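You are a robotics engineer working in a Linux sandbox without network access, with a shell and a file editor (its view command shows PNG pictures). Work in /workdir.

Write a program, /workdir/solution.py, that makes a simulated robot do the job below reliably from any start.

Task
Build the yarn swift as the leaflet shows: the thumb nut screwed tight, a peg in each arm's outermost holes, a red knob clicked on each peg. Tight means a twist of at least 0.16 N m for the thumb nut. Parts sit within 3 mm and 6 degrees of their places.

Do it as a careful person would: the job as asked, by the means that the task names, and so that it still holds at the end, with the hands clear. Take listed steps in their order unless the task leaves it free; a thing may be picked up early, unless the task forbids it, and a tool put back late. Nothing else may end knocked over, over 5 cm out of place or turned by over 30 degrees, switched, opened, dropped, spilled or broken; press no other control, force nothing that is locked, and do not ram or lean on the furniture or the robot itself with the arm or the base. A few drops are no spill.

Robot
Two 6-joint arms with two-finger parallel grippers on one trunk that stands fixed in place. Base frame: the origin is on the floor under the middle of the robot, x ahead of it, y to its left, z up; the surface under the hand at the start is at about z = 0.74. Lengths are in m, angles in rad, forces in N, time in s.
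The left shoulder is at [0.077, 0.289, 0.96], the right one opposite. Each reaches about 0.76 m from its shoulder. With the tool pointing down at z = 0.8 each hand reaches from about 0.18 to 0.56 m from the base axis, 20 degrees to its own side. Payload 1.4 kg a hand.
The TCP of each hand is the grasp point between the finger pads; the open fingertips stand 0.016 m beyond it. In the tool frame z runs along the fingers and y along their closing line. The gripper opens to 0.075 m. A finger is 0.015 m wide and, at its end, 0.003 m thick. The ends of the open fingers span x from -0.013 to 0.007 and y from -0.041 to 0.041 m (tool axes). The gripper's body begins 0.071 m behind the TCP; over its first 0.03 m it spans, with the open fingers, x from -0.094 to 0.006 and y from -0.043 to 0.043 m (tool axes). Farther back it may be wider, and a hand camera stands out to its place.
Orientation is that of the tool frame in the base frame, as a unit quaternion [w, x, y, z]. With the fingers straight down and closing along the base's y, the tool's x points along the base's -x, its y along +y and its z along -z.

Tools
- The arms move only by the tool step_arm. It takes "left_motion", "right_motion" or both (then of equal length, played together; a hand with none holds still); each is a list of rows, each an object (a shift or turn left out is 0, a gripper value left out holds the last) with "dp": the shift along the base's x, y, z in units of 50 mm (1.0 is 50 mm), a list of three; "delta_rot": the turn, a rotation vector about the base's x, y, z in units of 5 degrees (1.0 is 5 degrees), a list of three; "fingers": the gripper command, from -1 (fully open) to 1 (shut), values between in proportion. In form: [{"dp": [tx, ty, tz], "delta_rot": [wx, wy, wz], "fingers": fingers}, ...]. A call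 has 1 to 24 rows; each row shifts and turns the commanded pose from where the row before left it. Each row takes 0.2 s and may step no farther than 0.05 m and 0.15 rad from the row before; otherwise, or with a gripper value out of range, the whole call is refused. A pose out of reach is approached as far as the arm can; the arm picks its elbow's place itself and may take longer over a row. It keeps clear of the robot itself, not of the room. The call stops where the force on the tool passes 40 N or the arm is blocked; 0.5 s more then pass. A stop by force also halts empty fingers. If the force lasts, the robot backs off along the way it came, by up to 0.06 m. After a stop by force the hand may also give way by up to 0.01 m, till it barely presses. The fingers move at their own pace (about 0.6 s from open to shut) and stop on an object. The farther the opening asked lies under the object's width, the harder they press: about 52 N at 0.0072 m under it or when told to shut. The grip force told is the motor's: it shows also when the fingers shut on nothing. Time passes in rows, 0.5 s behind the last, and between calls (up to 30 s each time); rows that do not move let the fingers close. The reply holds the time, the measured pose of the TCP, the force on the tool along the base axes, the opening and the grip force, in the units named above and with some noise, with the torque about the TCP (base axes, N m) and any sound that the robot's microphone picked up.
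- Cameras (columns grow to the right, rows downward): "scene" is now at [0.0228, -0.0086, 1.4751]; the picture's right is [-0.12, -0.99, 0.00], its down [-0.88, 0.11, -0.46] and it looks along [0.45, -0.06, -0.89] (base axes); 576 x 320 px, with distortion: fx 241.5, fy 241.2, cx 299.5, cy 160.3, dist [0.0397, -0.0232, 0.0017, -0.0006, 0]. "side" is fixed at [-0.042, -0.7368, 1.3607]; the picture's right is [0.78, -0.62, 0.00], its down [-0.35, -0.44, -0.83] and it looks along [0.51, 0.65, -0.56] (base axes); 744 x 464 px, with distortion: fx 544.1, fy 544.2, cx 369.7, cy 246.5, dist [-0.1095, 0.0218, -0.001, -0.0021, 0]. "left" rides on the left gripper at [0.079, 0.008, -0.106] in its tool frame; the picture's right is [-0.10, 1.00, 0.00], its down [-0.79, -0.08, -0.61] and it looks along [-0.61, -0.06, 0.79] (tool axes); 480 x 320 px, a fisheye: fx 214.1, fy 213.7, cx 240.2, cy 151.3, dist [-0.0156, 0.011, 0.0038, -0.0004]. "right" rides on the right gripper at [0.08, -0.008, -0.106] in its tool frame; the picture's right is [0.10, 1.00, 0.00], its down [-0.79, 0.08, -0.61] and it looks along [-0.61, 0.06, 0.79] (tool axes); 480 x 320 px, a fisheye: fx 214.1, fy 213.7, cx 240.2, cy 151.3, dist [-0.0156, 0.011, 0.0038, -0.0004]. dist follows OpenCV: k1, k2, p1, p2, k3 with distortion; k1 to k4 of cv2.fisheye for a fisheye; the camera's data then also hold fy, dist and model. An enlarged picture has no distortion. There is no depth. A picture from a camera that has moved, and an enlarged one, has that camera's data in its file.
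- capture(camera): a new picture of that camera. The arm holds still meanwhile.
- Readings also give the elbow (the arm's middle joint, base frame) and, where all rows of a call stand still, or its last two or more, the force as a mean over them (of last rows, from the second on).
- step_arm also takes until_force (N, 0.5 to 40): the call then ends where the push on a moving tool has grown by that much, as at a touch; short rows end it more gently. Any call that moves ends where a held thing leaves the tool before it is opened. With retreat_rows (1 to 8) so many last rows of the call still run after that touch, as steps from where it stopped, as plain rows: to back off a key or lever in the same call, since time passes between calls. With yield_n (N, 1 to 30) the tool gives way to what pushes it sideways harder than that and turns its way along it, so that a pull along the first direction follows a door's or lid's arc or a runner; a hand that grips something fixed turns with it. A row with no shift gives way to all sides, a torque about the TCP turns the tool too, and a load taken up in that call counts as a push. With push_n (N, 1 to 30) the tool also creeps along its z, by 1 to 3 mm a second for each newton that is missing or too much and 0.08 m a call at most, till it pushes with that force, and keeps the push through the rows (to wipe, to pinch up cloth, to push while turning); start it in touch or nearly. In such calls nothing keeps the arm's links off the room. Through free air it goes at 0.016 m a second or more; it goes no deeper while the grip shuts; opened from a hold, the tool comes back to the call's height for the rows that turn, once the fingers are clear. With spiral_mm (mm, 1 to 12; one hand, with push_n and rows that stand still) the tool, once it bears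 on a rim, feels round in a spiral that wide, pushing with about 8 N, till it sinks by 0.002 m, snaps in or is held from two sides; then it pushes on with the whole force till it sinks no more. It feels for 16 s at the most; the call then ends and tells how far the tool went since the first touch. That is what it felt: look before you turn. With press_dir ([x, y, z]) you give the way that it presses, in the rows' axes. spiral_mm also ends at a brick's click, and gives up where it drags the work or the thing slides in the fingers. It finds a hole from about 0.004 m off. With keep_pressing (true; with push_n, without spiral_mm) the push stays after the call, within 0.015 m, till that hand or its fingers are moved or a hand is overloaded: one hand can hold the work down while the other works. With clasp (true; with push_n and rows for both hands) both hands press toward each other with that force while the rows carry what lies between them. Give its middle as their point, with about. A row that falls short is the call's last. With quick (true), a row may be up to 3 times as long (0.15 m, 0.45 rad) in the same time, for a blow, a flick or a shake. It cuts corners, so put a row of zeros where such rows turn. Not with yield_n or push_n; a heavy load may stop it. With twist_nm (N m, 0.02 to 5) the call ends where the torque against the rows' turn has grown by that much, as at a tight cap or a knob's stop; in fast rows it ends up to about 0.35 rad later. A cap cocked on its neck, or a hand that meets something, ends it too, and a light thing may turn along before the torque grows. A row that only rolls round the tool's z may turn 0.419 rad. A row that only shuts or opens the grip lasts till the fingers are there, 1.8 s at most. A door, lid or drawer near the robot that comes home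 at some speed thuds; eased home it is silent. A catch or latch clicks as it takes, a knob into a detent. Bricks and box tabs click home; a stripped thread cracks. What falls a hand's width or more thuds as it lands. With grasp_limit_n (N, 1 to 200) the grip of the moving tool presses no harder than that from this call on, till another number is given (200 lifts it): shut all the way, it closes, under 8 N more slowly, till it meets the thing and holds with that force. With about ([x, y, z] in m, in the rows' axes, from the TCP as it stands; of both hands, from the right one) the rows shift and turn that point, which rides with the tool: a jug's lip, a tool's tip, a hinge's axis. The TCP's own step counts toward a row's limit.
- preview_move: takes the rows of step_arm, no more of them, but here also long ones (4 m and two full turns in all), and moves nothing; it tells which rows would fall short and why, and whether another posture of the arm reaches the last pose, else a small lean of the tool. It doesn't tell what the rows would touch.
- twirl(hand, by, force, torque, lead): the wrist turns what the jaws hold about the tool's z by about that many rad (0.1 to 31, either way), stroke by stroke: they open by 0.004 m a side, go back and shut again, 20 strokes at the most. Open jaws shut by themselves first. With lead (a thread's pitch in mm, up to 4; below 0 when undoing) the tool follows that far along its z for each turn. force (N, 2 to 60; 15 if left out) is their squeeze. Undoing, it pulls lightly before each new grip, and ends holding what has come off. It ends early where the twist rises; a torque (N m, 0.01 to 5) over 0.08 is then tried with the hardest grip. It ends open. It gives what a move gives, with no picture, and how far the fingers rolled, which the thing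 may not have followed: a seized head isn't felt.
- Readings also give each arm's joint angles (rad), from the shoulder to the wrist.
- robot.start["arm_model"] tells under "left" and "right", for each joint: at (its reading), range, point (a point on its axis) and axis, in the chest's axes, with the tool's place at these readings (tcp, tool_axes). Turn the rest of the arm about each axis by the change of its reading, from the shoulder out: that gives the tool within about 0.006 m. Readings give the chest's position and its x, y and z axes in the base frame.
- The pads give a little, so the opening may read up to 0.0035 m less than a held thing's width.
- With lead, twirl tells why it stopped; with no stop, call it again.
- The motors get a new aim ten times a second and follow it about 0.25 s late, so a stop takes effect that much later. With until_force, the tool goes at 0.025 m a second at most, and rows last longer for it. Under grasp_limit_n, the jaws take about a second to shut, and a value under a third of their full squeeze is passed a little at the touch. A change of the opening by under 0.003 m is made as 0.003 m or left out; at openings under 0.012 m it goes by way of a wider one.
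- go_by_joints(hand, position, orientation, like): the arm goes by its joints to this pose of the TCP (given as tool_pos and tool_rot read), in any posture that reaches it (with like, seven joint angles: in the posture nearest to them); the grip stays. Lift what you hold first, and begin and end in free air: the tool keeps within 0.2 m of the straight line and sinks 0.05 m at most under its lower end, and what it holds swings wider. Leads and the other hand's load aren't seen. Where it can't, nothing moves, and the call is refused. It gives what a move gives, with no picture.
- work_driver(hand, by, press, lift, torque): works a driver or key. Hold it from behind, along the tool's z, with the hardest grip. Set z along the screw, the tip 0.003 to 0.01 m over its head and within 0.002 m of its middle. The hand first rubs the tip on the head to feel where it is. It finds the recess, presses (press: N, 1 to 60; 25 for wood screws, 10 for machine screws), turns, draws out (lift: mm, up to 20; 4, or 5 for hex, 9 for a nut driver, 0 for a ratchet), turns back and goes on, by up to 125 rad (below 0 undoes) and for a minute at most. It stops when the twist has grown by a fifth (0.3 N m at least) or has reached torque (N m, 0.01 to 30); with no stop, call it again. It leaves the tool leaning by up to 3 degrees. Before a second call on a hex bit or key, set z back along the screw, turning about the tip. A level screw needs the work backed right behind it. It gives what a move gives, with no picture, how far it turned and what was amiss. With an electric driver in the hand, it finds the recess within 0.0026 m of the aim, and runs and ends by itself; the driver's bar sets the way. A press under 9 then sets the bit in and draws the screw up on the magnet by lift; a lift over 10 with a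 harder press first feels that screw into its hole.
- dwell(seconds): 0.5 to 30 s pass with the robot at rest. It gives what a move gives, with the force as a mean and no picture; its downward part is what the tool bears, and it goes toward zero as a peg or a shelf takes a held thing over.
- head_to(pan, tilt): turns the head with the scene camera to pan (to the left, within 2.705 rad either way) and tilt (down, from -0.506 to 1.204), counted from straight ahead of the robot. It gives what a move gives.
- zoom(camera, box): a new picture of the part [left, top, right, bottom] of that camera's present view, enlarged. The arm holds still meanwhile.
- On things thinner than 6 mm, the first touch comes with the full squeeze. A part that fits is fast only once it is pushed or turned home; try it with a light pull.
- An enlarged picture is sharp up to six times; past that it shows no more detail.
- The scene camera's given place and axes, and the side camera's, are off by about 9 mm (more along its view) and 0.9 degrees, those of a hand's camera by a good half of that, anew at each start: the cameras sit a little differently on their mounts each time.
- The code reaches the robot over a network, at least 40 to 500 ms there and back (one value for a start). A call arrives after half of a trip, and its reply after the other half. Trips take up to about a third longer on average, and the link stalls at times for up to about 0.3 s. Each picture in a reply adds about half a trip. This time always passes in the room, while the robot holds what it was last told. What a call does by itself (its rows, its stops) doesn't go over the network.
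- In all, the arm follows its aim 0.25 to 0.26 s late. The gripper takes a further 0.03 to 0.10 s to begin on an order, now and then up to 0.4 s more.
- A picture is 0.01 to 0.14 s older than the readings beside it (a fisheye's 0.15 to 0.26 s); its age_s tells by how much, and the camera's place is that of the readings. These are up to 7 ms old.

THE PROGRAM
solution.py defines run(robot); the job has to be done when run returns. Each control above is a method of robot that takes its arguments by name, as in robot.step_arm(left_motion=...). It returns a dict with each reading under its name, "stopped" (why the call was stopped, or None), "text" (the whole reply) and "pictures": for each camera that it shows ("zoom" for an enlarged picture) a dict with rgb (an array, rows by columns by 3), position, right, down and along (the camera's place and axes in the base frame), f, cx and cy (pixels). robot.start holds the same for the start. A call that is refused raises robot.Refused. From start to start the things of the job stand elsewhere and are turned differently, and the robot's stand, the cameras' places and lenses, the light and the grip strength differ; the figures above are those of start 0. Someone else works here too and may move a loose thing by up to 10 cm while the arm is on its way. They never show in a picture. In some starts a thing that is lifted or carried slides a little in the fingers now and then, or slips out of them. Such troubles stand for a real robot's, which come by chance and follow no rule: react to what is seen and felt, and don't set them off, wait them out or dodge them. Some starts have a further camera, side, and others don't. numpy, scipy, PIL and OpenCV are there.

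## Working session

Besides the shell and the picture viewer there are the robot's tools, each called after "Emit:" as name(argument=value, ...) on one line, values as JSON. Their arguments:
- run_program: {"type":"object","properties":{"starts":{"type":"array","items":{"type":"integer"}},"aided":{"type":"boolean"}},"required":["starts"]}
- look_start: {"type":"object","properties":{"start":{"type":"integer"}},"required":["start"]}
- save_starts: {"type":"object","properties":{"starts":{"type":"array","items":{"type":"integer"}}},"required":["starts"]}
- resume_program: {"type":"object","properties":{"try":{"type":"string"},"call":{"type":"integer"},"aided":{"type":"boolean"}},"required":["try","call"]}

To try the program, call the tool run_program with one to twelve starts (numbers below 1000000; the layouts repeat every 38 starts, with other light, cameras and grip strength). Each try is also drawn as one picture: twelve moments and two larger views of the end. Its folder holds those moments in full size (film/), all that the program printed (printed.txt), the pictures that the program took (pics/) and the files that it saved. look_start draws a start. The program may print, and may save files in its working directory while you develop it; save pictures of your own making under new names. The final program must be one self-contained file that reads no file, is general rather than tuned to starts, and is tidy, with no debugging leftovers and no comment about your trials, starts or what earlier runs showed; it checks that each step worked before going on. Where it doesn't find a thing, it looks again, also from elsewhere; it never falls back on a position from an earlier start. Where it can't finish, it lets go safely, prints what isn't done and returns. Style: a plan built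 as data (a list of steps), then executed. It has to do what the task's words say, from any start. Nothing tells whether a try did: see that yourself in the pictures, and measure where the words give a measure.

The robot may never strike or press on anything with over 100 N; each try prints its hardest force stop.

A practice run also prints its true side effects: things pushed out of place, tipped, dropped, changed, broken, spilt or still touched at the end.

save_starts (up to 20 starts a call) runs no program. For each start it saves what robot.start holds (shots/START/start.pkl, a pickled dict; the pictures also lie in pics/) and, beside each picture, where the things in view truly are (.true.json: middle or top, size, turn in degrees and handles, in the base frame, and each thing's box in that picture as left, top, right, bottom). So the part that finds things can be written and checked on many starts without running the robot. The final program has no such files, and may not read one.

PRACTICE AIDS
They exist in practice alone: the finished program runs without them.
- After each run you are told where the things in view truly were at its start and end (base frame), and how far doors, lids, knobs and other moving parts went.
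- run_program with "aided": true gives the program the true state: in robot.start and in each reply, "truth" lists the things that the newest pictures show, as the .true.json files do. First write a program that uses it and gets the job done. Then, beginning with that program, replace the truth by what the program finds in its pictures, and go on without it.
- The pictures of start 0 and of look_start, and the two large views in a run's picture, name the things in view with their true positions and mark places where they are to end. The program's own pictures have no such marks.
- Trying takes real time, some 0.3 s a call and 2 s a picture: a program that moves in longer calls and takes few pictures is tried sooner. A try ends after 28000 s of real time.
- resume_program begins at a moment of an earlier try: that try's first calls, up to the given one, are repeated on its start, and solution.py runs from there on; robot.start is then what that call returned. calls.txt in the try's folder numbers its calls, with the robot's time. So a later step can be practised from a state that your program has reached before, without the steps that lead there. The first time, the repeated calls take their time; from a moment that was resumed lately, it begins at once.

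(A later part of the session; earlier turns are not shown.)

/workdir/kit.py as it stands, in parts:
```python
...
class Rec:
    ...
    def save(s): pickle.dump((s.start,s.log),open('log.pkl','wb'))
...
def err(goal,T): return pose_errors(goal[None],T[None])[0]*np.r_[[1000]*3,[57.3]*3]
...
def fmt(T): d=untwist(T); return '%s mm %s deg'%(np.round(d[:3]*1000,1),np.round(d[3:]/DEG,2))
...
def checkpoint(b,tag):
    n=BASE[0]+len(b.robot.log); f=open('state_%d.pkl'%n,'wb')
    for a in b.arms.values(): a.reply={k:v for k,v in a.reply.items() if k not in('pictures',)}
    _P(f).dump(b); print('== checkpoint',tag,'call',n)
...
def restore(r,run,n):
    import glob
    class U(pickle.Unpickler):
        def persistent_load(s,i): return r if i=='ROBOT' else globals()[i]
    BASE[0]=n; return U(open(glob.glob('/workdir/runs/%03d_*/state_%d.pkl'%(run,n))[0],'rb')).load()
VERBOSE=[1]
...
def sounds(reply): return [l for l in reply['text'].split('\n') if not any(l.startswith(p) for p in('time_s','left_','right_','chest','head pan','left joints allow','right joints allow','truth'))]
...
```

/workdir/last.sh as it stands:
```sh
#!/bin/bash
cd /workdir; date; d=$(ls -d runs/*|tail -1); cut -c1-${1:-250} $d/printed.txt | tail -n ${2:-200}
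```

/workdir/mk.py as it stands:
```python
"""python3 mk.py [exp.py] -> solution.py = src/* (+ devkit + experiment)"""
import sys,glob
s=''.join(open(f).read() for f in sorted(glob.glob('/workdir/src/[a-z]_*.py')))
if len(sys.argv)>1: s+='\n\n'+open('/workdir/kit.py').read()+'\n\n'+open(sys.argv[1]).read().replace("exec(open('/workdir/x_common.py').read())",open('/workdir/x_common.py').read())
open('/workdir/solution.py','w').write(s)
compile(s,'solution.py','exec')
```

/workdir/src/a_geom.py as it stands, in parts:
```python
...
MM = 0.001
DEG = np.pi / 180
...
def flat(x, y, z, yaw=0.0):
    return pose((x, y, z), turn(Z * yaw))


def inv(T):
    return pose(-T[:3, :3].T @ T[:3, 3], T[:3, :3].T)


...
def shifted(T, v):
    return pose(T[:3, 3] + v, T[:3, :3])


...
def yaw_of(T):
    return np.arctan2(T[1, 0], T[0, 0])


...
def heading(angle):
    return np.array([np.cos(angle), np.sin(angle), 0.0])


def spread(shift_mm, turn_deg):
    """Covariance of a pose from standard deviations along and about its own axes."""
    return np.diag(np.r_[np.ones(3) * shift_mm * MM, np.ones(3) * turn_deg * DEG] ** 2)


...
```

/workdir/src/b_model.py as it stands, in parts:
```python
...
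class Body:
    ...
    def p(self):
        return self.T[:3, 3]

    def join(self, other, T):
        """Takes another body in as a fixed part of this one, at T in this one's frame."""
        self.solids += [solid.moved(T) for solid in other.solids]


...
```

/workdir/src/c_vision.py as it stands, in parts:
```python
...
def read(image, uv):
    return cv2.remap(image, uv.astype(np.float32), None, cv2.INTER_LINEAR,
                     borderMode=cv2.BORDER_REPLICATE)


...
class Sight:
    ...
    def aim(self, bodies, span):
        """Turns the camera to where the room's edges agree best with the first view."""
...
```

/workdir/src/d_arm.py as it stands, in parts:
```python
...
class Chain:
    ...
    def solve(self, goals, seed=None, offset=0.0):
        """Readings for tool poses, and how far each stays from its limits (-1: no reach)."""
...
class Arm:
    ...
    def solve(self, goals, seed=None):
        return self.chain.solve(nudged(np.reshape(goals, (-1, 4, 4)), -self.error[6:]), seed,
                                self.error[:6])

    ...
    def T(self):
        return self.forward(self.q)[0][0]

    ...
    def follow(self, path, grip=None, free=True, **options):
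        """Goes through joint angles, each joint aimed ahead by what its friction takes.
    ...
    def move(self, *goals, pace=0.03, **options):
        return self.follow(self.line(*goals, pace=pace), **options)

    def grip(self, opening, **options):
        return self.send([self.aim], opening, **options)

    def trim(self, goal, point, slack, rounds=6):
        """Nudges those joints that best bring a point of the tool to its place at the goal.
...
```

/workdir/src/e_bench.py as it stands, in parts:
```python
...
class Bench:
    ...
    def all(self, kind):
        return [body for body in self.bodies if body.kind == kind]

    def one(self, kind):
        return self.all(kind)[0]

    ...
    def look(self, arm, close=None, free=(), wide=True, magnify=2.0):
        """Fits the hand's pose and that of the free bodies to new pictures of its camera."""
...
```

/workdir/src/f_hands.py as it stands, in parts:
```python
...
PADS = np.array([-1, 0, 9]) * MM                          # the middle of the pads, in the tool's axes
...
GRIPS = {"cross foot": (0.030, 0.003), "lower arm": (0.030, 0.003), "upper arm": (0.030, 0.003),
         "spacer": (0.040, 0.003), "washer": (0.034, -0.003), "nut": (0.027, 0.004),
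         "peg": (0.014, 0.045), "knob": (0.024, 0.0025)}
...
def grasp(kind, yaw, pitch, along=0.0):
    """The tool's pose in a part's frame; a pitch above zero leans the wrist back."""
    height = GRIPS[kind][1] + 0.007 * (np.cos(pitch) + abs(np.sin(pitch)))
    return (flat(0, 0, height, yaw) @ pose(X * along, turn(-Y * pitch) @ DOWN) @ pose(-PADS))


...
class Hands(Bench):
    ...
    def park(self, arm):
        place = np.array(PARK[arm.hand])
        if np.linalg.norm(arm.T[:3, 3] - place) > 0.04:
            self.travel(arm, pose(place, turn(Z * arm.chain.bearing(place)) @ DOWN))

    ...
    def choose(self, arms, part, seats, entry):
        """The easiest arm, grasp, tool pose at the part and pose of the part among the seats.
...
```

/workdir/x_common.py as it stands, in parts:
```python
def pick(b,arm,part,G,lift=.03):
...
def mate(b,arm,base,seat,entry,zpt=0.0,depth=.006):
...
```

Emit:
resume_program(try="017_start15", call=158, aided=true)

```text
start 15: the program ran to its end; ended at 427 s after 43 calls; force stops 0; side effects: sw arm is still touched; sw nut is still touched; picture: runs/019_start15/film.png
truly, at the start (base frame, m): cross foot middle [0.455, 0.295, 0.758], turned -88.0 degrees; swift spacer middle [0.236, 0.201, 0.766], turned 20.0 degrees; thrust washer middle [0.375, 0.21, 0.76], turned -90.0 degrees; swift arm middle [0.525, 0.235, 0.758], turned -90.0 degrees; swift arm middle [0.525, -0.195, 0.758], turned -90.0 degrees; swift peg middle [0.44, -0.212, 0.796], turned -90.0 degrees; swift peg middle [0.44, -0.257, 0.796], turned -90.0 degrees; swift peg middle [0.44, -0.302, 0.796], turned -90.0 degrees; swift peg middle [0.44, -0.347, 0.796], turned -90.0 degrees; thumb nut middle [0.254, 0.266, 0.758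], turned 10.0 degrees; peg knob middle [0.479, -0.308, 0.759], turned -159.0 degrees; peg knob middle [0.442, -0.151, 0.759], turned 90.0 degrees; peg knob middle [0.243, 0.061, 0.759], turned 115.0 degrees; peg knob middle [0.327, -0.133, 0.759], turned -34.0 degrees; swift foot middle [0.385, 0.02, 0.794], turned -45.0 degrees; swift project board middle [0.395, 0.02, 0.753], turned -90.0 degrees
truly, at the end (base frame, m): cross foot middle [0.387, 0.018, 0.758], turned -135.0 degrees; swift spacer middle [0.387, 0.018, 0.784], turned 0.0 degrees; swift arm middle [0.388, 0.018, 0.816], turned -169.0 degrees; swift arm middle [0.388, 0.018, 0.816], turned -79.0 degrees; swift peg middle [0.44, -0.212, 0.796], turned -90.0 degrees; swift peg middle [0.44, -0.257, 0.796], turned -90.0 degrees; swift peg middle [0.44, -0.302, 0.796], turned -90.0 degrees; swift peg middle [0.44, -0.347, 0.796], turned -90.0 degrees; thumb nut middle [0.387, 0.018, 0.843], turned -66.0 degrees; peg knob middle [0.479, -0.308, 0.759], turned -159.0 degrees; peg knob middle [0.442, -0.151, 0.759], turned 90.0 degrees; peg knob middle [0.243, 0.061, 0.759], turned 115.0 degrees; peg knob middle [0.327, -0.133, 0.759], turned -34.0 degrees; swift foot middle [0.387, 0.018, 0.794], turned -45.0 degrees; swift project board middle [0.395, 0.02, 0.753], turned -90.0 degrees; yarn swift leaflet middle [0.687, 0.121, 0.873], turned -86.0 degrees
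 o1 hand [ 0.8  0.5 -1.1 -0.2  0.1  0.5] | nut [ 0.7 -0.3  0.   0.  -0.  -0.2] 0.60/122
 pick nut [ 0.79 -1.04 -4.64 -0.18 -0.09 -0.13] -> [-1.17 -0.31  0.1   0.02  0.21 -0.14] 1
 grip 0.0271 0.0271 55.3 []
 o2 hand [-0.1  2.8  2.1  0.2 -0.2 -0.3] | nut [ 0.9  0.5 -0.7  0.1  0.2 -0. ] 0.48/147 | foot [-0.9  1.8 -0.   0.  -0.   0.1] 0.72/229
  err [  6.49  -0.79 -19.88  -0.67  -0.29   0.82] -> [ 0.28 -0.22  1.13 -1.08 -0.7  -0.31] 1.0 4
 o3 hand [-1.1 -0.6 -1.5  0.   0.3 -0.2] | nut [ 0.   0.1 -0.1 -0.1  1.2 -0. ] 0.46/141 | foot [ 0.  -0.2  0.   0.  -0.   0. ] 0.86/218
  err [ 1.2   0.16  2.75 -2.27 -1.39 -0.11] -> [ 0.82 -0.75  0.65 -2.14 -1.21  0.3 ] 2.1 6
 o4 hand [ 0.4 -0.8  0.3 -0.  -0.   0.1] | nut [ 0.1  0.1 -0.3 -0.1  0.9 -0. ] 0.50/147 | foot [ 0. -0.  0.  0. -0.  0.] 0.86/223
  err [ 0.26  0.08  0.7  -2.97 -1.53  0.24] -> [ 1.41 -1.08  0.18 -1.09  0.51  0.39] 2.3 6
entered? part rel seat [-1.6 -1.5  1.5] mm [ 0.59  1.18 -0.37] deg [-3.6, 3.8, -0.6] []
[(383, 26, 852, -30, 1)] [(386, 23, 794, -45, 0)] [(385, 22, 816, -135, 0), (386, 22, 816, -45, 180)]
-8 part rel seat [ 1.8  0.  -6.6] mm [ 0.32  0.22 -0.1 ] deg [-1.6, -1.5, 1.7] []
 o5 hand [-0.4 -0.   0.7 -0.  -0.  -0.1] | nut [-0.   0.  -0.3 -0.1  0.8 -0. ] 0.52/145 | foot [-0.   0.1 -0.   0.   0.  -0. ] 0.79/221
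seen part rel seat [ 1.7 -0.4 -6.2] mm [ 0.28  0.99 -0.17] deg [-1.6, -1.5, 1.7] []
[(386, 23, 843, -30, 0)] [(386, 23, 794, -45, 0)] [(385, 23, 816, -135, 0), (386, 23, 816, -45, 180)]
== checkpoint nut on call 195
['fingers rolled: 0.628', 'strokes: 3'] 0.075 [386.5  18.5 842.2] mm [177.48  22.01   0.37] deg 327.8
[(385, 23, 843, -66, 0)] [(385, 23, 794, -45, 0)] [(386, 24, 816, -153, 0), (386, 24, 816, -65, 179)]
['fingers rolled: 0.052', 'strokes: 3'] 0.0748 [394.6   7.8 843.1] mm [175.47  20.76   4.57] deg 396.3
[(387, 21, 843, -66, 0)] [(387, 21, 794, -45, 0)] [(387, 21, 816, -169, 0), (387, 21, 816, -79, 177)]
['fingers rolled: 0.052', 'strokes: 3', 'stopped: the arm has no room for the strokes'] 0.0273 [385.9  17.7 842. ] mm [178.67  21.     2.15] deg 426.7
[(387, 18, 843, -66, 0)] [(387, 18, 794, -45, 0)] [(388, 18, 816, -169, 0), (388, 18, 816, -79, 180)]
```

```bash
cd /workdir && ./last.sh 300
```

```text
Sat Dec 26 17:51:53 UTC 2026
 o1 hand [ 0.8  0.5 -1.1 -0.2  0.1  0.5] | nut [ 0.7 -0.3  0.   0.  -0.  -0.2] 0.60/122
 pick nut [ 0.79 -1.04 -4.64 -0.18 -0.09 -0.13] -> [-1.17 -0.31  0.1   0.02  0.21 -0.14] 1
 grip 0.0271 0.0271 55.3 []
 o2 hand [-0.1  2.8  2.1  0.2 -0.2 -0.3] | nut [ 0.9  0.5 -0.7  0.1  0.2 -0. ] 0.48/147 | foot [-0.9  1.8 -0.   0.  -0.   0.1] 0.72/229
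  err [  6.49  -0.79 -19.88  -0.67  -0.29   0.82] -> [ 0.28 -0.22  1.13 -1.08 -0.7  -0.31] 1.0 4
 o3 hand [-1.1 -0.6 -1.5  0.   0.3 -0.2] | nut [ 0.   0.1 -0.1 -0.1  1.2 -0. ] 0.46/141 | foot [ 0.  -0.2  0.   0.  -0.   0. ] 0.86/218
  err [ 1.2   0.16  2.75 -2.27 -1.39 -0.11] -> [ 0.82 -0.75  0.65 -2.14 -1.21  0.3 ] 2.1 6
 o4 hand [ 0.4 -0.8  0.3 -0.  -0.   0.1] | nut [ 0.1  0.1 -0.3 -0.1  0.9 -0. ] 0.50/147 | foot [ 0. -0.  0.  0. -0.  0.] 0.86/223
  err [ 0.26  0.08  0.7  -2.97 -1.53  0.24] -> [ 1.41 -1.08  0.18 -1.09  0.51  0.39] 2.3 6
entered? part rel seat [-1.6 -1.5  1.5] mm [ 0.59  1.18 -0.37] deg [-3.6, 3.8, -0.6] []
[(383, 26, 852, -30, 1)] [(386, 23, 794, -45, 0)] [(385, 22, 816, -135, 0), (386, 22, 816, -45, 180)]
-8 part rel seat [ 1.8  0.  -6.6] mm [ 0.32  0.22 -0.1 ] deg [-1.6, -1.5, 1.7] []
 o5 hand [-0.4 -0.   0.7 -0.  -0.  -0.1] | nut [-0.   0.  -0.3 -0.1  0.8 -0. ] 0.52/145 | foot [-0.   0.1 -0.   0.   0.  -0. ] 0.79/221
seen part rel seat [ 1.7 -0.4 -6.2] mm [ 0.28  0.99 -0.17] deg [-1.6, -1.5, 1.7] []
[(386, 23, 843, -30, 0)] [(386, 23, 794, -45, 0)] [(385, 23, 816, -135, 0), (386, 23, 816, -45, 180)]
== checkpoint nut on call 195
['fingers rolled: 0.628', 'strokes: 3'] 0.075 [386.5  18.5 842.2] mm [177.48  22.01   0.37] deg 327.8
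[(385, 23, 843, -66, 0)] [(385, 23, 794, -45, 0)] [(386, 24, 816, -153, 0), (386, 24, 816, -65, 179)]
['fingers rolled: 0.052', 'strokes: 3'] 0.0748 [394.6   7.8 843.1] mm [175.47  20.76   4.57] deg 396.3
[(387, 21, 843, -66, 0)] [(387, 21, 794, -45, 0)] [(387, 21, 816, -169, 0), (387, 21, 816, -79, 177)]
['fingers rolled: 0.052', 'strokes: 3', 'stopped: the arm has no room for the strokes'] 0.0273 [385.9  17.7 842. ] mm [178.67  21.     2.15] deg 426.7
[(387, 18, 843, -66, 0)] [(387, 18, 794, -45, 0)] [(388, 18, 816, -169, 0), (388, 18, 816, -79, 180)]
```

```bash
cd /workdir && cat >> x_common.py <<'E'
def tru(b,x,names=('thumb nut','swift foot','swift arm')):
    return ' '.join(str([(*np.round(np.array(t['centre'])*1000).astype(int).tolist(),int(t['yaw']),t['tilt']) for t in x['truth'] if t['name']==n]) for n in names).replace(' ','')
E
cat > e4.py <<'E'
exec(open('/workdir/x_common.py').read())
def run(robot):
    r=Rec(robot); b=restore(r,19,195); L,R=b.arms['left'],b.arms['right']; foot=b.one('foot'); arm=L; arms=b.one('lower arm')
    GRIPS['nut']=(.027,.007); G=grasp('nut',0,0); VERBOSE[0]=0
    try:
        nut=arm.load; arm.load=None; nut.carried=False; h=.0845; nut.T=foot.T@flat(0,0,h); b.bodies.append(nut)
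        for k in range(7):
            ys=np.arange(-180,180,5)*DEG
            P=lambda y,dz=0: flat(*foot.p[:2],foot.p[2]+h+dz,y)@G
            q,m=arm.solve([P(y) for y in ys]); ok=m>.15; y0=ys[ok][q[ok,5].argmax()]; y1=ys[ok][q[ok,5].argmin()]
            span=(y0-y1)%(2*np.pi)
            if span<2.5: y0,y1=y1,y0; span=(y0-y1)%(2*np.pi)
            if k==0: print(y0/DEG,y1/DEG,span/DEG)
            arm.grip(.05); yn=yaw_of(arm.T@inv(G)); yn=y0-(y0-yn)%(2*np.pi)
            if yn<y0-span-1: yn+=2*np.pi
            arm.follow(arm.solve([P(y,.003) for y in np.linspace(yn,y0,int(abs(y0-yn)/.13)+2)])[0])
            nut.cov=spread([3,3,2],.1); arms.cov=spread([3,3,.3],[.2,.2,5])
            b.look(arm,nut.p,[foot,nut,arms]); h=nut.p[2]-foot.p[2]; e=err(P(y0),arm.T)
            arm.trim(P(y0),PADS,np.diag([1.5*MM]*3+[1.5*DEG]*2+[5*DEG]),3); x=arm.grip(0)
            print(k,'h %.1f'%(h*1000),'%.2f %.2f %.2f'%(foot.support,nut.support,arms.support),np.round(e,1),arm.opening,tru(b,x))
            for a,c in((0,.5),(.5,1)):
                x=arm.follow(arm.solve([P(y0-span*t,-.001*t) for t in np.linspace(a,c,int(span/2/.13)+2)[1:]])[0],free=False)
                print('   ',np.round(err(P(y0-span*c),arm.T),1),x['left_force'],x['left_torque'],round(arm.aim[5]-arm.q[5],3),tru(b,x),sounds(x))
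            checkpoint(b,'stroke')
    finally: r.save()
E
python3 mk.py e4.py
```

```text
(no output)
```

Emit:
resume_program(try="019_start15", call=195, aided=true)

```text
start 15: the program ran to its end; ended at 416 s after 66 calls; force stops 0; side effects: sw nut is still touched; picture: runs/020_start15/film.png
truly, at the start (base frame, m): cross foot middle [0.455, 0.295, 0.758], turned -88.0 degrees; swift spacer middle [0.236, 0.201, 0.766], turned 20.0 degrees; thrust washer middle [0.375, 0.21, 0.76], turned -90.0 degrees; swift arm middle [0.525, 0.235, 0.758], turned -90.0 degrees; swift arm middle [0.525, -0.195, 0.758], turned -90.0 degrees; swift peg middle [0.44, -0.212, 0.796], turned -90.0 degrees; swift peg middle [0.44, -0.257, 0.796], turned -90.0 degrees; swift peg middle [0.44, -0.302, 0.796], turned -90.0 degrees; swift peg middle [0.44, -0.347, 0.796], turned -90.0 degrees; thumb nut middle [0.254, 0.266, 0.758], turned 10.0 degrees; peg knob middle [0.479, -0.308, 0.759], turned -159.0 degrees; peg knob middle [0.442, -0.151, 0.759], turned 90.0 degrees; peg knob middle [0.243, 0.061, 0.759], turned 115.0 degrees; peg knob middle [0.327, -0.133, 0.759], turned -34.0 degrees; swift foot middle [0.385, 0.02, 0.794], turned -45.0 degrees; swift project board middle [0.395, 0.02, 0.753], turned -90.0 degrees
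truly, at the end (base frame, m): cross foot middle [0.4, 0.029, 0.758], turned -155.0 degrees; swift spacer middle [0.4, 0.029, 0.784], turned -20.0 degrees; swift arm middle [0.399, 0.029, 0.816], turned -155.0 degrees; swift arm middle [0.399, 0.029, 0.816], turned -65.0 degrees; swift peg middle [0.44, -0.212, 0.796], turned -90.0 degrees; swift peg middle [0.44, -0.257, 0.796], turned -90.0 degrees; swift peg middle [0.44, -0.302, 0.796], turned -90.0 degrees; swift peg middle [0.44, -0.347, 0.796], turned -90.0 degrees; thumb nut middle [0.4, 0.029, 0.838], turned -158.0 degrees; peg knob middle [0.479, -0.308, 0.759], turned -159.0 degrees; peg knob middle [0.442, -0.151, 0.759], turned 90.0 degrees; peg knob middle [0.243, 0.061, 0.759], turned 115.0 degrees; peg knob middle [0.327, -0.133, 0.759], turned -34.0 degrees; swift foot middle [0.4, 0.029, 0.794], turned -66.0 degrees; swift project board middle [0.395, 0.02, 0.753], turned -90.0 degrees; yarn swift leaflet middle [0.687, 0.121, 0.873], turned -86.0 degrees
   0.1  0. ] 0.0268 [(392,27,842,-120,0)][(392,27,794,-49,0)][(392,27,816,-138,0),(392,27,816,-49,180)]
    [-1.7  1.  -1.1  0.5  0.1 -0.4] [2.5, -2.1, 4.3] [0.06, 0.07, 0.05] -0.015 [(397,26,841,131,0)][(397,26,794,-51,0)][(397,26,816,-140,0),(397,26,816,-51,180)] []
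    [-2.3  0.7 -2.   0.8  0.2 -1.1] [3.2, -3.7, 1.0] [-0.26, -0.12, 0.08] -0.025 [(394,25,841,21,1)][(395,26,794,-52,1)][(394,26,816,-141,0),(394,26,816,-51,180)] []
== checkpoint stroke call 225
3 h 82.0 0.79 0.50 0.79 [ 3.  -1.4 -4.3 -0.2 -0.3  0. ] 0.0268 [(396,26,841,20,0)][(396,26,794,-52,0)][(396,25,816,-141,0),(396,25,816,-51,180)]
    [-3.8 -0.3  0.9  0.5  0.3 -0.5] [-5.5, 6.2, -0.7] [-0.01, -0.01, 0.09] -0.012 [(402,26,841,-92,0)][(403,26,794,-56,0)][(403,26,816,-145,0),(403,26,816,-55,180)] []
    [-1.9 -0.8  0.5  0.6  0.1 -0.8] [3.5, -3.7, 0.0] [-0.22, -0.09, 0.07] -0.018 [(396,25,841,156,1)][(397,26,794,-57,1)][(397,25,816,-146,0),(397,25,816,-57,180)] []
== checkpoint stroke call 234
4 h 81.3 0.74 0.51 0.70 [ 2.2  0.7 -3.5  0.  -0.1  0.1] 0.0268 [(399,26,840,156,0)][(398,26,794,-57,0)][(399,26,816,-146,0),(399,26,816,-57,180)]
    [-2.  -0.5  0.2  0.4  0.2 -0.4] [-5.9, 5.1, 0.2] [-0.01, -0.04, 0.09] -0.011 [(404,26,840,44,0)][(404,27,794,-60,0)][(404,27,816,-149,0),(404,26,816,-59,180)] []
    [-0.9 -0.4 -0.4  0.6  0.3 -0.7] [3.5, -4.7, 0.0] [-0.03, 0.01, 0.06] -0.017 [(398,25,840,-69,1)][(398,26,794,-62,1)][(398,25,816,-151,0),(398,25,816,-61,180)] []
== checkpoint stroke call 243
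5 h 79.9 0.63 0.49 0.65 [ 3.  -0.3 -2.6 -0.2 -0.1  0.1] 0.0268 [(399,26,840,-69,0)][(399,26,794,-62,0)][(399,25,816,-151,0),(399,25,816,-60,180)]
    [-1.4 -1.4 -0.2  0.1 -0.1 -0.4] [-8.0, 7.1, -0.3] [-0.12, -0.2, 0.07] -0.01 [(404,27,839,179,0)][(404,27,794,-64,0)][(404,27,816,-153,0),(404,27,816,-63,180)] []
    [-2.1 -1.7 -0.7  0.5  0.2 -1.1] [3.8, -2.7, 0.6] [-0.26, -0.13, 0.09] -0.021 [(401,27,839,67,0)][(401,27,794,-66,0)][(401,27,816,-154,0),(401,27,816,-64,180)] []
== checkpoint stroke call 252
6 h 79.5 0.66 0.49 0.72 [ 2.9  3.2 -2.6 -0.2 -0.4  0.3] 0.0268 [(400,27,839,67,0)][(401,27,794,-66,0)][(400,27,816,-154,0),(400,27,816,-64,180)]
    [ 0.2  3.1  0.9  0.7 -0.4 -0.5] [-4.1, 1.7, -0.4] [0.11, -0.05, 0.1] -0.017 [(401,28,839,-45,1)][(401,28,794,-66,1)][(400,28,816,-154,0),(401,28,816,-64,180)] []
    [ 2.   0.5  0.6  0.5 -0.5 -0.6] [3.5, -4.5, 0.1] [-0.37, -0.12, 0.06] -0.018 [(400,29,838,-158,0)][(400,29,794,-66,0)][(399,29,816,-155,0),(399,29,816,-65,180)] []
== checkpoint stroke call 261
```

```bash
cd /workdir && ./last.sh 300 | head -14
```

```text
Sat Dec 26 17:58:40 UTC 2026
65.0 -160.0 225.0
0 h 84.0 0.98 0.47 0.85 [-0.7 -0.9 -6.   0.8  0.   0. ] 0.0268 [(386,23,843,-30,0)][(386,23,794,-45,0)][(386,23,816,-135,0),(386,23,816,-45,180)]
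    [-2.5  5.9 -2.1  1.4  0.7 -0.2] [7.8, -6.8, 0.9] [0.15, 0.17, 0.08] -0.016 [(388,22,843,-142,0)][(388,22,794,-46,0)][(388,21,816,-135,0),(388,21,816,-46,180)] []
    [ 2.7  0.4 -1.3  0.8 -0.5 -0.5] [3.6, -3.7, 1.1] [-0.24, -0.06, 0.07] -0.019 [(387,24,843,105,1)][(387,24,794,-45,1)][(387,24,816,-134,0),(387,24,816,-45,180)] []
== checkpoint stroke call 205
1 h 83.1 0.98 0.50 0.82 [ 5.5  2.6 -2.6 -0.1 -0.   0.2] 0.0268 [(387,25,843,105,0)][(387,25,794,-45,0)][(386,25,816,-134,0),(386,25,816,-45,180)]
    [-3.4 -0.4  1.2  0.5  0.1 -0.5] [4.8, -3.1, -0.2] [-0.02, -0.09, 0.05] -0.012 [(394,26,842,-7,0)][(394,26,794,-49,0)][(393,26,816,-138,0),(393,26,816,-48,180)] []
    [-3.4 -1.   2.   0.5 -0.2 -1.1] [4.1, -4.6, 0.7] [-0.2, -0.11, 0.1] -0.021 [(392,26,842,-119,0)][(392,26,794,-49,0)][(391,26,816,-138,0),(391,26,816,-49,180)] []
== checkpoint stroke call 216
2 h 82.8 0.95 0.49 0.88 [ 3.5  1.4 -5.5 -0.   0.1  0. ] 0.0268 [(392,27,842,-120,0)][(392,27,794,-49,0)][(392,27,816,-138,0),(392,27,816,-49,180)]
    [-1.7  1.  -1.1  0.5  0.1 -0.4] [2.5, -2.1, 4.3] [0.06, 0.07, 0.05] -0.015 [(397,26,841,131,0)][(397,26,794,-51,0)][(397,26,816,-140,0),(397,26,816,-51,180)] []
    [-2.3  0.7 -2.   0.8  0.2 -1.1] [3.2, -3.7, 1.0] [-0.26, -0.12, 0.08] -0.025 [(394,25,841,21,1)][(395,26,794,-52,1)][(394,26,816,-141,0),(394,26,816,-51,180)] []
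== checkpoint stroke call 225
```

```bash
cd /workdir && cat > e4.py <<'E'
exec(open('/workdir/x_common.py').read())
def run(robot):
    r=Rec(robot); b=restore(r,20,261); L,R=b.arms['left'],b.arms['right']; foot=b.one('foot'); arm=L; arms=b.one('lower arm'); nut=b.one('nut')
    GRIPS['nut']=(.027,.007); G=grasp('nut',0,0); VERBOSE[0]=0; h=.079; home=np.array([.39,.022])
    try:
        for k in range(5):
            P=lambda y,dz=0,w=0: flat(*(foot.p[:2]+w*np.clip(home-foot.p[:2],-.003,.003)),foot.p[2]+h+dz,y)@G
            y0,span=65*DEG,225*DEG
            arm.grip(.05); yn=yaw_of(arm.T@inv(G)); yn=y0-(y0-yn)%(2*np.pi)
            arm.follow(arm.solve([P(y,.003) for y in np.linspace(yn,y0,int(abs(y0-yn)/.13)+2)])[0])
            nut.cov=spread([3,3,2],.1); arms.cov=spread([3,3,.3],[.2,.2,5])
            b.look(arm,nut.p,[foot,nut,arms]); h=nut.p[2]-foot.p[2]; e=err(P(y0),arm.T)
            arm.trim(P(y0),PADS,np.diag([1.5*MM]*3+[1.5*DEG]*2+[5*DEG]),3); x=arm.grip(0)
            print(k,'h %.1f'%(h*1000),'%.2f %.2f %.2f'%(foot.support,nut.support,arms.support),np.round(e,1),arm.opening,tru(b,x))
            if k<3:
                x=arm.follow(arm.solve([P(y0-span*t,-.001*t,t) for t in np.linspace(0,1,int(span/.13)+2)[1:]])[0],free=False); continue
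            checkpoint(b,'gripped')
            for a in np.arange(15,226,15)*DEG:
                x=arm.follow(arm.solve([P(y0-a+t*DEG,-.015) for t in (7.5,0)])[0],free=False)
                print('  ',round(a/DEG),np.round(err(P(y0-a),arm.T)[[0,1,2,5]],1),x['left_force'],x['left_torque'][2],round(arm.aim[5]-arm.q[5],3),tru(b,x,('thumb nut','swift foot')),sounds(x))
    finally: r.save()
E
python3 mk.py e4.py
```

```text
(no output)
```

Emit:
resume_program(try="020_start15", call=261, aided=true)

```text
start 15: the program ran to its end; ended at 554 s after 75 calls; force stops 0; side effects: sw nut is still touched; picture: runs/021_start15/film.png
truly, at the start (base frame, m): cross foot middle [0.455, 0.295, 0.758], turned -88.0 degrees; swift spacer middle [0.236, 0.201, 0.766], turned 20.0 degrees; thrust washer middle [0.375, 0.21, 0.76], turned -90.0 degrees; swift arm middle [0.525, 0.235, 0.758], turned -90.0 degrees; swift arm middle [0.525, -0.195, 0.758], turned -90.0 degrees; swift peg middle [0.44, -0.212, 0.796], turned -90.0 degrees; swift peg middle [0.44, -0.257, 0.796], turned -90.0 degrees; swift peg middle [0.44, -0.302, 0.796], turned -90.0 degrees; swift peg middle [0.44, -0.347, 0.796], turned -90.0 degrees; thumb nut middle [0.254, 0.266, 0.758], turned 10.0 degrees; peg knob middle [0.479, -0.308, 0.759], turned -159.0 degrees; peg knob middle [0.442, -0.151, 0.759], turned 90.0 degrees; peg knob middle [0.243, 0.061, 0.759], turned 115.0 degrees; peg knob middle [0.327, -0.133, 0.759], turned -34.0 degrees; swift foot middle [0.385, 0.02, 0.794], turned -45.0 degrees; swift project board middle [0.395, 0.02, 0.753], turned -90.0 degrees
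truly, at the end (base frame, m): cross foot middle [0.389, 0.018, 0.759], turned 59.0 degrees; swift spacer middle [0.39, 0.019, 0.785], turned -161.0 degrees; swift arm middle [0.391, 0.02, 0.817], turned 78.0 degrees; swift arm middle [0.391, 0.02, 0.816], turned 167.0 degrees; swift peg middle [0.44, -0.212, 0.796], turned -90.0 degrees; swift peg middle [0.44, -0.257, 0.796], turned -90.0 degrees; swift peg middle [0.44, -0.302, 0.796], turned -90.0 degrees; swift peg middle [0.44, -0.347, 0.796], turned -90.0 degrees; thumb nut middle [0.391, 0.021, 0.836], turned 166.0 degrees; peg knob middle [0.479, -0.308, 0.759], turned -159.0 degrees; peg knob middle [0.442, -0.151, 0.759], turned 90.0 degrees; peg knob middle [0.243, 0.061, 0.759], turned 115.0 degrees; peg knob middle [0.327, -0.133, 0.759], turned -34.0 degrees; swift foot middle [0.39, 0.02, 0.795], turned 148.0 degrees; swift project board middle [0.395, 0.02, 0.753], turned -90.0 degrees; yarn swift leaflet middle [0.687, 0.121, 0.873], turned -86.0 degrees
120 [ 4.1 -0.  -0.3 -2.2] [5.6, -4.9, 5.8] 0.3 -0.044 [(394,38,836,133,0)][(394,38,794,109,0)] []
   135 [ 3.3 -1.  -0.1 -1.9] [4.2, -5.0, 5.4] 0.26 -0.038 [(395,40,836,118,0)][(395,40,794,99,0)] []
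   150 [ 3.7 -2.2 -0.3 -1.9] [4.5, -5.4, 5.2] 0.26 -0.04 [(397,41,836,103,0)][(397,41,794,84,0)] []
   165 [ 3.8 -3.1  0.  -2.2] [3.7, -5.3, 4.9] 0.29 -0.044 [(399,43,836,89,0)][(398,43,794,70,0)] []
   180 [ 4.  -3.3  0.3 -2.4] [4.0, -3.4, 5.1] 0.3 -0.049 [(400,43,836,74,0)][(400,43,794,55,0)] []
   195 [ 2.5 -4.   0.2 -2.4] [4.4, -2.4, 5.3] 0.29 -0.048 [(402,43,836,59,0)][(402,43,794,41,0)] []
   210 [-0.1 -4.8  0.6 -2.2] [2.8, -3.8, 6.3] 0.24 -0.041 [(405,42,836,44,0)][(405,42,794,26,0)] []
   225 [-2.4 -4.8  0.8 -1.9] [1.5, -1.8, 5.0] 0.24 -0.035 [(408,39,836,29,0)][(408,39,794,11,0)] []
4 h 75.8 0.05 0.06 0.52 [-2.1  3.8 -4.3  0.2  0.1  0. ] 0.0268 [(404,41,836,29,0)][(404,41,794,11,0)][(404,42,816,-66,0),(404,42,816,24,180)]
== checkpoint gripped call 321
   15 [-0.7  2.2  2.3 -1.4] [-5.9, 2.7, 4.4] 0.26 -0.032 [(405,40,836,15,0)][(405,40,794,-3,0)] []
   30 [-1.4  1.2  2.2 -1.8] [-5.0, 2.5, 4.5] 0.23 -0.034 [(407,41,836,0,0)][(407,41,794,-17,0)] []
   45 [-2.6  0.4  2.3 -1.7] [-6.0, 3.7, 4.2] 0.26 -0.03 [(410,40,836,-14,0)][(410,40,794,-32,0)] []
   60 [-3.1  0.4  2.3 -2. ] [-6.5, 4.8, 4.3] 0.21 -0.034 [(411,38,836,-29,0)][(411,38,794,-47,0)] []
   75 [-2.1  0.2  2.5 -2. ] [-7.1, 3.5, 4.2] 0.2 -0.034 [(410,36,836,-44,0)][(410,36,794,-62,0)] []
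   90 [-2.   1.5  2.2 -2. ] [-6.5, 5.0, 4.8] 0.28 -0.036 [(410,33,836,-59,0)][(410,33,794,-77,0)] []
   105 [-1.5  2.5  2.1 -1.8] [-6.8, 5.4, 4.3] 0.25 -0.035 [(408,30,836,-74,0)][(408,30,794,-92,0)] []
   120 [-2.5  4.1  0.7 -1.7] [5.4, -4.6, 5.2] 0.25 -0.034 [(407,27,836,-89,0)][(407,27,794,-107,0)] []
   135 [-3.2  4.7  0.8 -2.2] [4.5, -4.7, 4.0] 0.28 -0.042 [(406,25,836,-104,0)][(406,25,794,-121,0)] []
   150 [-4.   7.2  0.9 -1.7] [5.7, -6.0, 4.6] 0.25 -0.036 [(404,22,836,-119,1)][(405,22,794,-137,1)] []
   165 [-4.4  8.6  0.8 -1.7] [5.2, -5.4, 6.0] 0.25 -0.037 [(402,20,836,-134,2)][(403,19,795,-151,2)] []
   180 [-4.2 10.8  0.8 -1.4] [5.6, -5.8, 4.8] 0.32 -0.036 [(400,18,836,-149,2)][(400,16,795,-167,2)] []
   195 [-3.9 11.1  0.9 -1.5] [3.5, -5.4, 4.0] 0.25 -0.038 [(397,18,837,-164,3)][(397,15,795,179,3)] []
   210 [-4.2 10.   0.7 -1. ] [2.0, -6.3, 4.4] 0.21 -0.028 [(395,19,836,-179,3)][(394,18,795,163,3)] []
   225 [-1.5 10.5  1.1 -1. ] [0.9, -4.9, 3.1] 0.19 -0.036 [(391,21,836,166,2)][(390,20,795,148,2)] []
```

```bash
cd /workdir && ./last.sh 300 | head -24
```

```text
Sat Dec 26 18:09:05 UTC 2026
0 h 78.8 0.71 0.50 0.71 [ 0.1  2.7 -2.5  0.1  0.  -0. ] 0.0268 [(400,29,838,-158,0)][(400,29,794,-66,0)][(400,29,816,-155,0),(400,29,816,-65,180)]
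1 h 78.0 0.67 0.48 0.74 [-0.3  0.  -3.4 -0.2  0.1  0.1] 0.0268 [(399,30,837,-22,0)][(399,30,794,-67,0)][(398,30,816,-155,0),(398,30,816,-65,180)]
2 h 77.0 0.68 0.48 0.71 [-0.5  0.7 -3.2 -0.1 -0.1  0.3] 0.0268 [(397,30,837,113,0)][(397,30,794,-67,0)][(397,30,816,-156,0),(397,30,816,-66,180)]
3 h 76.2 0.22 0.46 0.15 [ 3.  -1.4 -4.3 -0.1 -0.   0. ] 0.0268 [(395,29,836,-110,1)][(395,29,794,-143,1)][(396,29,816,131,0),(396,29,816,-139,180)]
== checkpoint gripped call 298
   15 [-0.8  1.9  1.6 -1.4] [-5.3, 3.0, 4.3] 0.23 -0.032 [(398,26,836,-124,0)][(398,26,794,-151,0)] []
   30 [-0.4  2.3  1.5 -1.5] [-6.2, 2.7, 4.1] 0.24 -0.031 [(397,27,836,-138,0)][(397,27,794,-162,0)] []
   45 [ 0.5  2.7  1.4 -1.8] [-5.7, 2.8, 4.5] 0.24 -0.037 [(396,28,836,-153,1)][(396,28,794,-177,1)] []
   60 [ 2.   3.1  1.3 -1.6] [-5.4, 2.4, 5.0] 0.21 -0.034 [(394,29,836,-168,1)][(394,29,794,168,1)] []
   75 [ 2.6  2.8  1.4 -1.6] [-6.6, 3.7, 4.1] 0.23 -0.036 [(393,31,836,177,0)][(393,31,794,153,0)] []
   90 [ 4.4  2.4  1.2 -1.7] [-7.1, 3.5, 3.9] 0.26 -0.038 [(392,33,836,162,0)][(392,33,794,138,0)] []
   105 [ 4.2  0.6  1.3 -1.5] [-6.8, 4.5, 4.1] 0.2 -0.031 [(393,36,836,147,0)][(392,36,794,123,0)] []
   120 [ 4.1 -0.  -0.3 -2.2] [5.6, -4.9, 5.8] 0.3 -0.044 [(394,38,836,133,0)][(394,38,794,109,0)] []
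   135 [ 3.3 -1.  -0.1 -1.9] [4.2, -5.0, 5.4] 0.26 -0.038 [(395,40,836,118,0)][(395,40,794,99,0)] []
   150 [ 3.7 -2.2 -0.3 -1.9] [4.5, -5.4, 5.2] 0.26 -0.04 [(397,41,836,103,0)][(397,41,794,84,0)] []
   165 [ 3.8 -3.1  0.  -2.2] [3.7, -5.3, 4.9] 0.29 -0.044 [(399,43,836,89,0)][(398,43,794,70,0)] []
   180 [ 4.  -3.3  0.3 -2.4] [4.0, -3.4, 5.1] 0.3 -0.049 [(400,43,836,74,0)][(400,43,794,55,0)] []
   195 [ 2.5 -4.   0.2 -2.4] [4.4, -2.4, 5.3] 0.29 -0.048 [(402,43,836,59,0)][(402,43,794,41,0)] []
   210 [-0.1 -4.8  0.6 -2.2] [2.8, -3.8, 6.3] 0.24 -0.041 [(405,42,836,44,0)][(405,42,794,26,0)] []
   225 [-2.4 -4.8  0.8 -1.9] [1.5, -1.8, 5.0] 0.24 -0.035 [(408,39,836,29,0)][(408,39,794,11,0)] []
4 h 75.8 0.05 0.06 0.52 [-2.1  3.8 -4.3  0.2  0.1  0. ] 0.0268 [(404,41,836,29,0)][(404,41,794,11,0)][(404,42,816,-66,0),(404,42,816,24,180)]
== checkpoint gripped call 321
   15 [-0.7  2.2  2.3 -1.4] [-5.9, 2.7, 4.4] 0.26 -0.032 [(405,40,836,15,0)][(405,40,794,-3,0)] []
```

```bash
cd /workdir
cat > e4.py <<'E'
exec(open('/workdir/x_common.py').read())
def run(robot):
    r=Rec(robot); b=restore(r,21,298); L,R=b.arms['left'],b.arms['right']; foot=b.one('foot'); arm=L; arms=b.one('lower arm'); nut=b.one('nut')
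    GRIPS['nut']=(.027,.007); G=grasp('nut',0,0); VERBOSE[0]=0; h=.076
    try:
        P=lambda y,dz=0,w=0: flat(*foot.p[:2],foot.p[2]+h+dz,y)@G
        y0=65*DEG
        for a,dz in zip(np.arange(0,226,10)*DEG,[.03]*8+[.05]*8+[.07]*10):
            x=arm.follow(arm.solve([P(y0-a+t*DEG*(a>0),-dz) for t in (5,0)])[0],free=False)
            print('  ',round(a/DEG),dz,np.round(err(P(y0-a),arm.T)[[0,1,2,5]],1),x['left_force'],x['left_torque'][2],round(arm.aim[5]-arm.q[5],3),tru(b,x,('thumb nut','swift foot')),sounds(x))
            if x['stopped']: break
    finally: r.save()
E
python3 mk.py e4.py
```

```text
(no output)
```

Emit:
resume_program(try="021_start15", call=298, aided=true)

```text
start 15: the program ran to its end; ended at 529 s after 23 calls; force stops 0; side effects: sw nut is still touched; picture: runs/022_start15/film.png
truly, at the start (base frame, m): cross foot middle [0.455, 0.295, 0.758], turned -88.0 degrees; swift spacer middle [0.236, 0.201, 0.766], turned 20.0 degrees; thrust washer middle [0.375, 0.21, 0.76], turned -90.0 degrees; swift arm middle [0.525, 0.235, 0.758], turned -90.0 degrees; swift arm middle [0.525, -0.195, 0.758], turned -90.0 degrees; swift peg middle [0.44, -0.212, 0.796], turned -90.0 degrees; swift peg middle [0.44, -0.257, 0.796], turned -90.0 degrees; swift peg middle [0.44, -0.302, 0.796], turned -90.0 degrees; swift peg middle [0.44, -0.347, 0.796], turned -90.0 degrees; thumb nut middle [0.254, 0.266, 0.758], turned 10.0 degrees; peg knob middle [0.479, -0.308, 0.759], turned -159.0 degrees; peg knob middle [0.442, -0.151, 0.759], turned 90.0 degrees; peg knob middle [0.243, 0.061, 0.759], turned 115.0 degrees; peg knob middle [0.327, -0.133, 0.759], turned -34.0 degrees; swift foot middle [0.385, 0.02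, 0.794], turned -45.0 degrees; swift project board middle [0.395, 0.02, 0.753], turned -90.0 degrees
truly, at the end (base frame, m): cross foot middle [0.409, 0.05, 0.758], turned -59.0 degrees; swift spacer middle [0.409, 0.05, 0.784], turned 78.0 degrees; swift arm middle [0.409, 0.049, 0.816], turned -48.0 degrees; swift arm middle [0.409, 0.049, 0.816], turned 42.0 degrees; swift peg middle [0.44, -0.212, 0.796], turned -90.0 degrees; swift peg middle [0.44, -0.257, 0.796], turned -90.0 degrees; swift peg middle [0.44, -0.302, 0.796], turned -90.0 degrees; swift peg middle [0.44, -0.347, 0.796], turned -90.0 degrees; thumb nut middle [0.41, 0.049, 0.836], turned 45.0 degrees; peg knob middle [0.479, -0.308, 0.759], turned -159.0 degrees; peg knob middle [0.442, -0.151, 0.759], turned 90.0 degrees; peg knob middle [0.243, 0.061, 0.759], turned 115.0 degrees; peg knob middle [0.327, -0.133, 0.759], turned -34.0 degrees; swift foot middle [0.409, 0.049, 0.794], turned 30.0 degrees; swift project board middle [0.395, 0.02, 0.753], turned -90.0 degrees; yarn swift leaflet middle [0.687, 0.121, 0.873], turned -86.0 degrees
   0 0.03 [ 3.4 -0.5  2.7  0.3] [0.5, 2.1, 15.5] 0.08 0.002 [(395,29,836,-110,0)][(395,29,794,-143,0)] []
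   10 0.03 [ 2.2 -0.4  2.5 -1. ] [-7.3, 5.2, 10.6] 0.3 -0.021 [(395,29,836,-119,0)][(395,29,794,-143,0)] []
   20 0.03 [ 2.2  0.4  2.8 -1.8] [-5.1, 4.4, 10.3] 0.31 -0.034 [(395,29,836,-127,0)][(395,29,794,-144,0)] []
   30 0.03 [ 2.4  1.6  2.8 -2. ] [-4.4, 4.0, 10.6] 0.32 -0.036 [(395,29,836,-133,0)][(395,29,794,-148,0)] []
   40 0.03 [ 3.5  3.2  2.6 -2. ] [-5.2, 3.3, 10.7] 0.35 -0.037 [(394,28,836,-142,0)][(394,27,794,-157,0)] []
   50 0.03 [ 4.9  4.   2.6 -1.8] [-4.2, 3.2, 9.6] 0.28 -0.037 [(392,28,836,-151,1)][(392,27,794,-165,1)] []
   60 0.03 [ 6.3  4.4  2.5 -2. ] [-7.2, 2.7, 9.5] 0.33 -0.042 [(390,28,836,-160,1)][(390,27,794,-175,1)] []
   70 0.03 [ 7.9  4.5  2.3 -2. ] [-7.1, 3.6, 9.6] 0.29 -0.044 [(389,28,836,-170,1)][(389,27,794,175,1)] []
   80 0.05 [ 9.3  4.3  4.  -2.5] [-7.2, 3.3, 17.9] 0.41 -0.051 [(387,29,836,-179,1)][(387,28,794,166,1)] []
   90 0.05 [10.8  3.7  3.4 -2.6] [-5.5, 2.8, 15.7] 0.41 -0.053 [(386,30,836,171,1)][(385,29,794,156,1)] []
   100 0.05 [12.2  2.9  3.4 -2.6] [-7.7, 4.2, 18.0] 0.38 -0.053 [(385,32,836,162,2)][(384,31,795,147,2)] []
   110 0.05 [13.4  2.   3.7 -3. ] [0.1, -2.5, 22.5] 0.46 -0.066 [(383,33,836,152,1)][(383,32,794,137,1)] []
   120 0.05 [14.6  0.6  2.2 -2.6] [-0.1, -3.3, 16.4] 0.37 -0.06 [(382,35,836,142,1)][(381,34,794,127,1)] []
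   130 0.05 [14.8 -1.3  2.3 -2.6] [-0.1, -3.5, 16.8] 0.35 -0.06 [(382,37,836,132,1)][(382,37,794,117,1)] []
   140 0.05 [13.4 -3.9  2.  -2.7] [-0.9, -2.7, 17.6] 0.37 -0.057 [(384,40,836,122,1)][(384,40,794,107,1)] []
   150 0.05 [13.3 -5.8  2.2 -2.6] [-0.4, -2.3, 16.8] 0.34 -0.057 [(385,43,836,112,1)][(385,43,794,97,1)] []
   160 0.07 [13.4 -6.8  4.1 -4. ] [-2.8, -0.4, 24.2] 0.48 -0.083 [(387,45,836,103,0)][(387,45,794,89,0)] []
   170 0.07 [11.6 -8.   4.2 -4. ] [-3.5, -0.1, 23.6] 0.48 -0.081 [(390,47,836,94,0)][(390,47,794,79,0)] []
   180 0.07 [ 9.3 -9.   4.2 -3.7] [-1.6, -1.3, 23.4] 0.44 -0.076 [(393,48,836,84,0)][(393,48,794,69,0)] []
   190 0.07 [  7.  -10.6   4.4  -4. ] [-4.9, 1.6, 24.9] 0.42 -0.079 [(397,50,836,74,0)][(397,50,794,59,0)] []
   200 0.07 [  2.8 -12.8   4.5  -4.2] [-3.8, 1.2, 24.0] 0.46 -0.077 [(401,50,836,65,0)][(401,50,794,50,0)] []
   210 0.07 [ -0.8 -13.2   4.8  -4.1] [-3.5, 0.9, 24.7] 0.44 -0.077 [(405,50,836,55,1)][(405,50,794,40,1)] []
   220 0.07 [ -4.6 -12.5   4.9  -4.1] [-5.6, 1.6, 24.4] 0.4 -0.082 [(410,49,836,45,1)][(409,49,794,30,1)] []
```

```bash
cd /workdir && ./last.sh 300 | head -8
```

```text
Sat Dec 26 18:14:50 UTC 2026
   0 0.03 [ 3.4 -0.5  2.7  0.3] [0.5, 2.1, 15.5] 0.08 0.002 [(395,29,836,-110,0)][(395,29,794,-143,0)] []
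   10 0.03 [ 2.2 -0.4  2.5 -1. ] [-7.3, 5.2, 10.6] 0.3 -0.021 [(395,29,836,-119,0)][(395,29,794,-143,0)] []
   20 0.03 [ 2.2  0.4  2.8 -1.8] [-5.1, 4.4, 10.3] 0.31 -0.034 [(395,29,836,-127,0)][(395,29,794,-144,0)] []
   30 0.03 [ 2.4  1.6  2.8 -2. ] [-4.4, 4.0, 10.6] 0.32 -0.036 [(395,29,836,-133,0)][(395,29,794,-148,0)] []
   40 0.03 [ 3.5  3.2  2.6 -2. ] [-5.2, 3.3, 10.7] 0.35 -0.037 [(394,28,836,-142,0)][(394,27,794,-157,0)] []
   50 0.03 [ 4.9  4.   2.6 -1.8] [-4.2, 3.2, 9.6] 0.28 -0.037 [(392,28,836,-151,1)][(392,27,794,-165,1)] []
   60 0.03 [ 6.3  4.4  2.5 -2. ] [-7.2, 2.7, 9.5] 0.33 -0.042 [(390,28,836,-160,1)][(390,27,794,-175,1)] []
```

```bash
cd /workdir
cat > e4.py <<'E'
exec(open('/workdir/x_common.py').read())
def run(robot):
    r=Rec(robot); b=restore(r,21,298); L,R=b.arms['left'],b.arms['right']; foot=b.one('foot'); arm=L; arms=b.one('lower arm'); nut=b.one('nut')
    GRIPS['nut']=(.027,.007); G=grasp('nut',0,0); h=.076
    try:
        P=lambda y,dz=0,w=0: flat(*foot.p[:2],foot.p[2]+h+dz,y)@G
        y0=65*DEG
        arm.follow(arm.solve([P(y0,-.05*t) for t in (.3,.6,1)]+[P(y0-a*DEG,-.05) for a in range(0,96,8)]+[P(y0-88*DEG,0)])[0],free=False)
        arm.grip(.045); arm.move(shifted(arm.T,Z*.05)); b.park(arm); x=r.capture(camera='scene'); print(tru(b,x))
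        for t in x['truth']:
            k=foot if t['name']=='swift foot' else arms if t['name']=='swift arm' and t['tilt']<90 else None
            if k: k.T=flat(*t['centre'][:2],k.p[2],t['yaw']*DEG)
        b.bodies.remove(nut); foot.join(nut,flat(0,0,.076)); checkpoint(b,'tight')
        peg=b.all('peg')[0]
        seats=[(0,arms.T@flat(*(.16*heading(a*np.pi/2))[:2],.003)) for a in range(4)]
        arm,G,at,put=b.choose([R],peg,seats,.02); print(fmt(G),fmt(put))
        peg.T=at@inv(G); pick(b,arm,peg,G,lift=.035); seat=inv(arms.T)@put
        st,P=mate(b,arm,arms,seat,.019,depth=.003); names=('swift peg','swift foot','swift arm'); print(tru(b,arm.reply,names))
        checkpoint(b,'peg in')
        for d in (.008,0,-.006,-.012,-.02,-.03):
            arm.move(P(d),free=False,pace=.01); st(d); print('    ',tru(b,arm.reply,names)[-130:])
            if (inv(arms.T@seat)@arm.T@peg.T)[2,3]<-.006: break
    finally: r.save()
E
python3 mk.py e4.py
```

```text
(no output)
```

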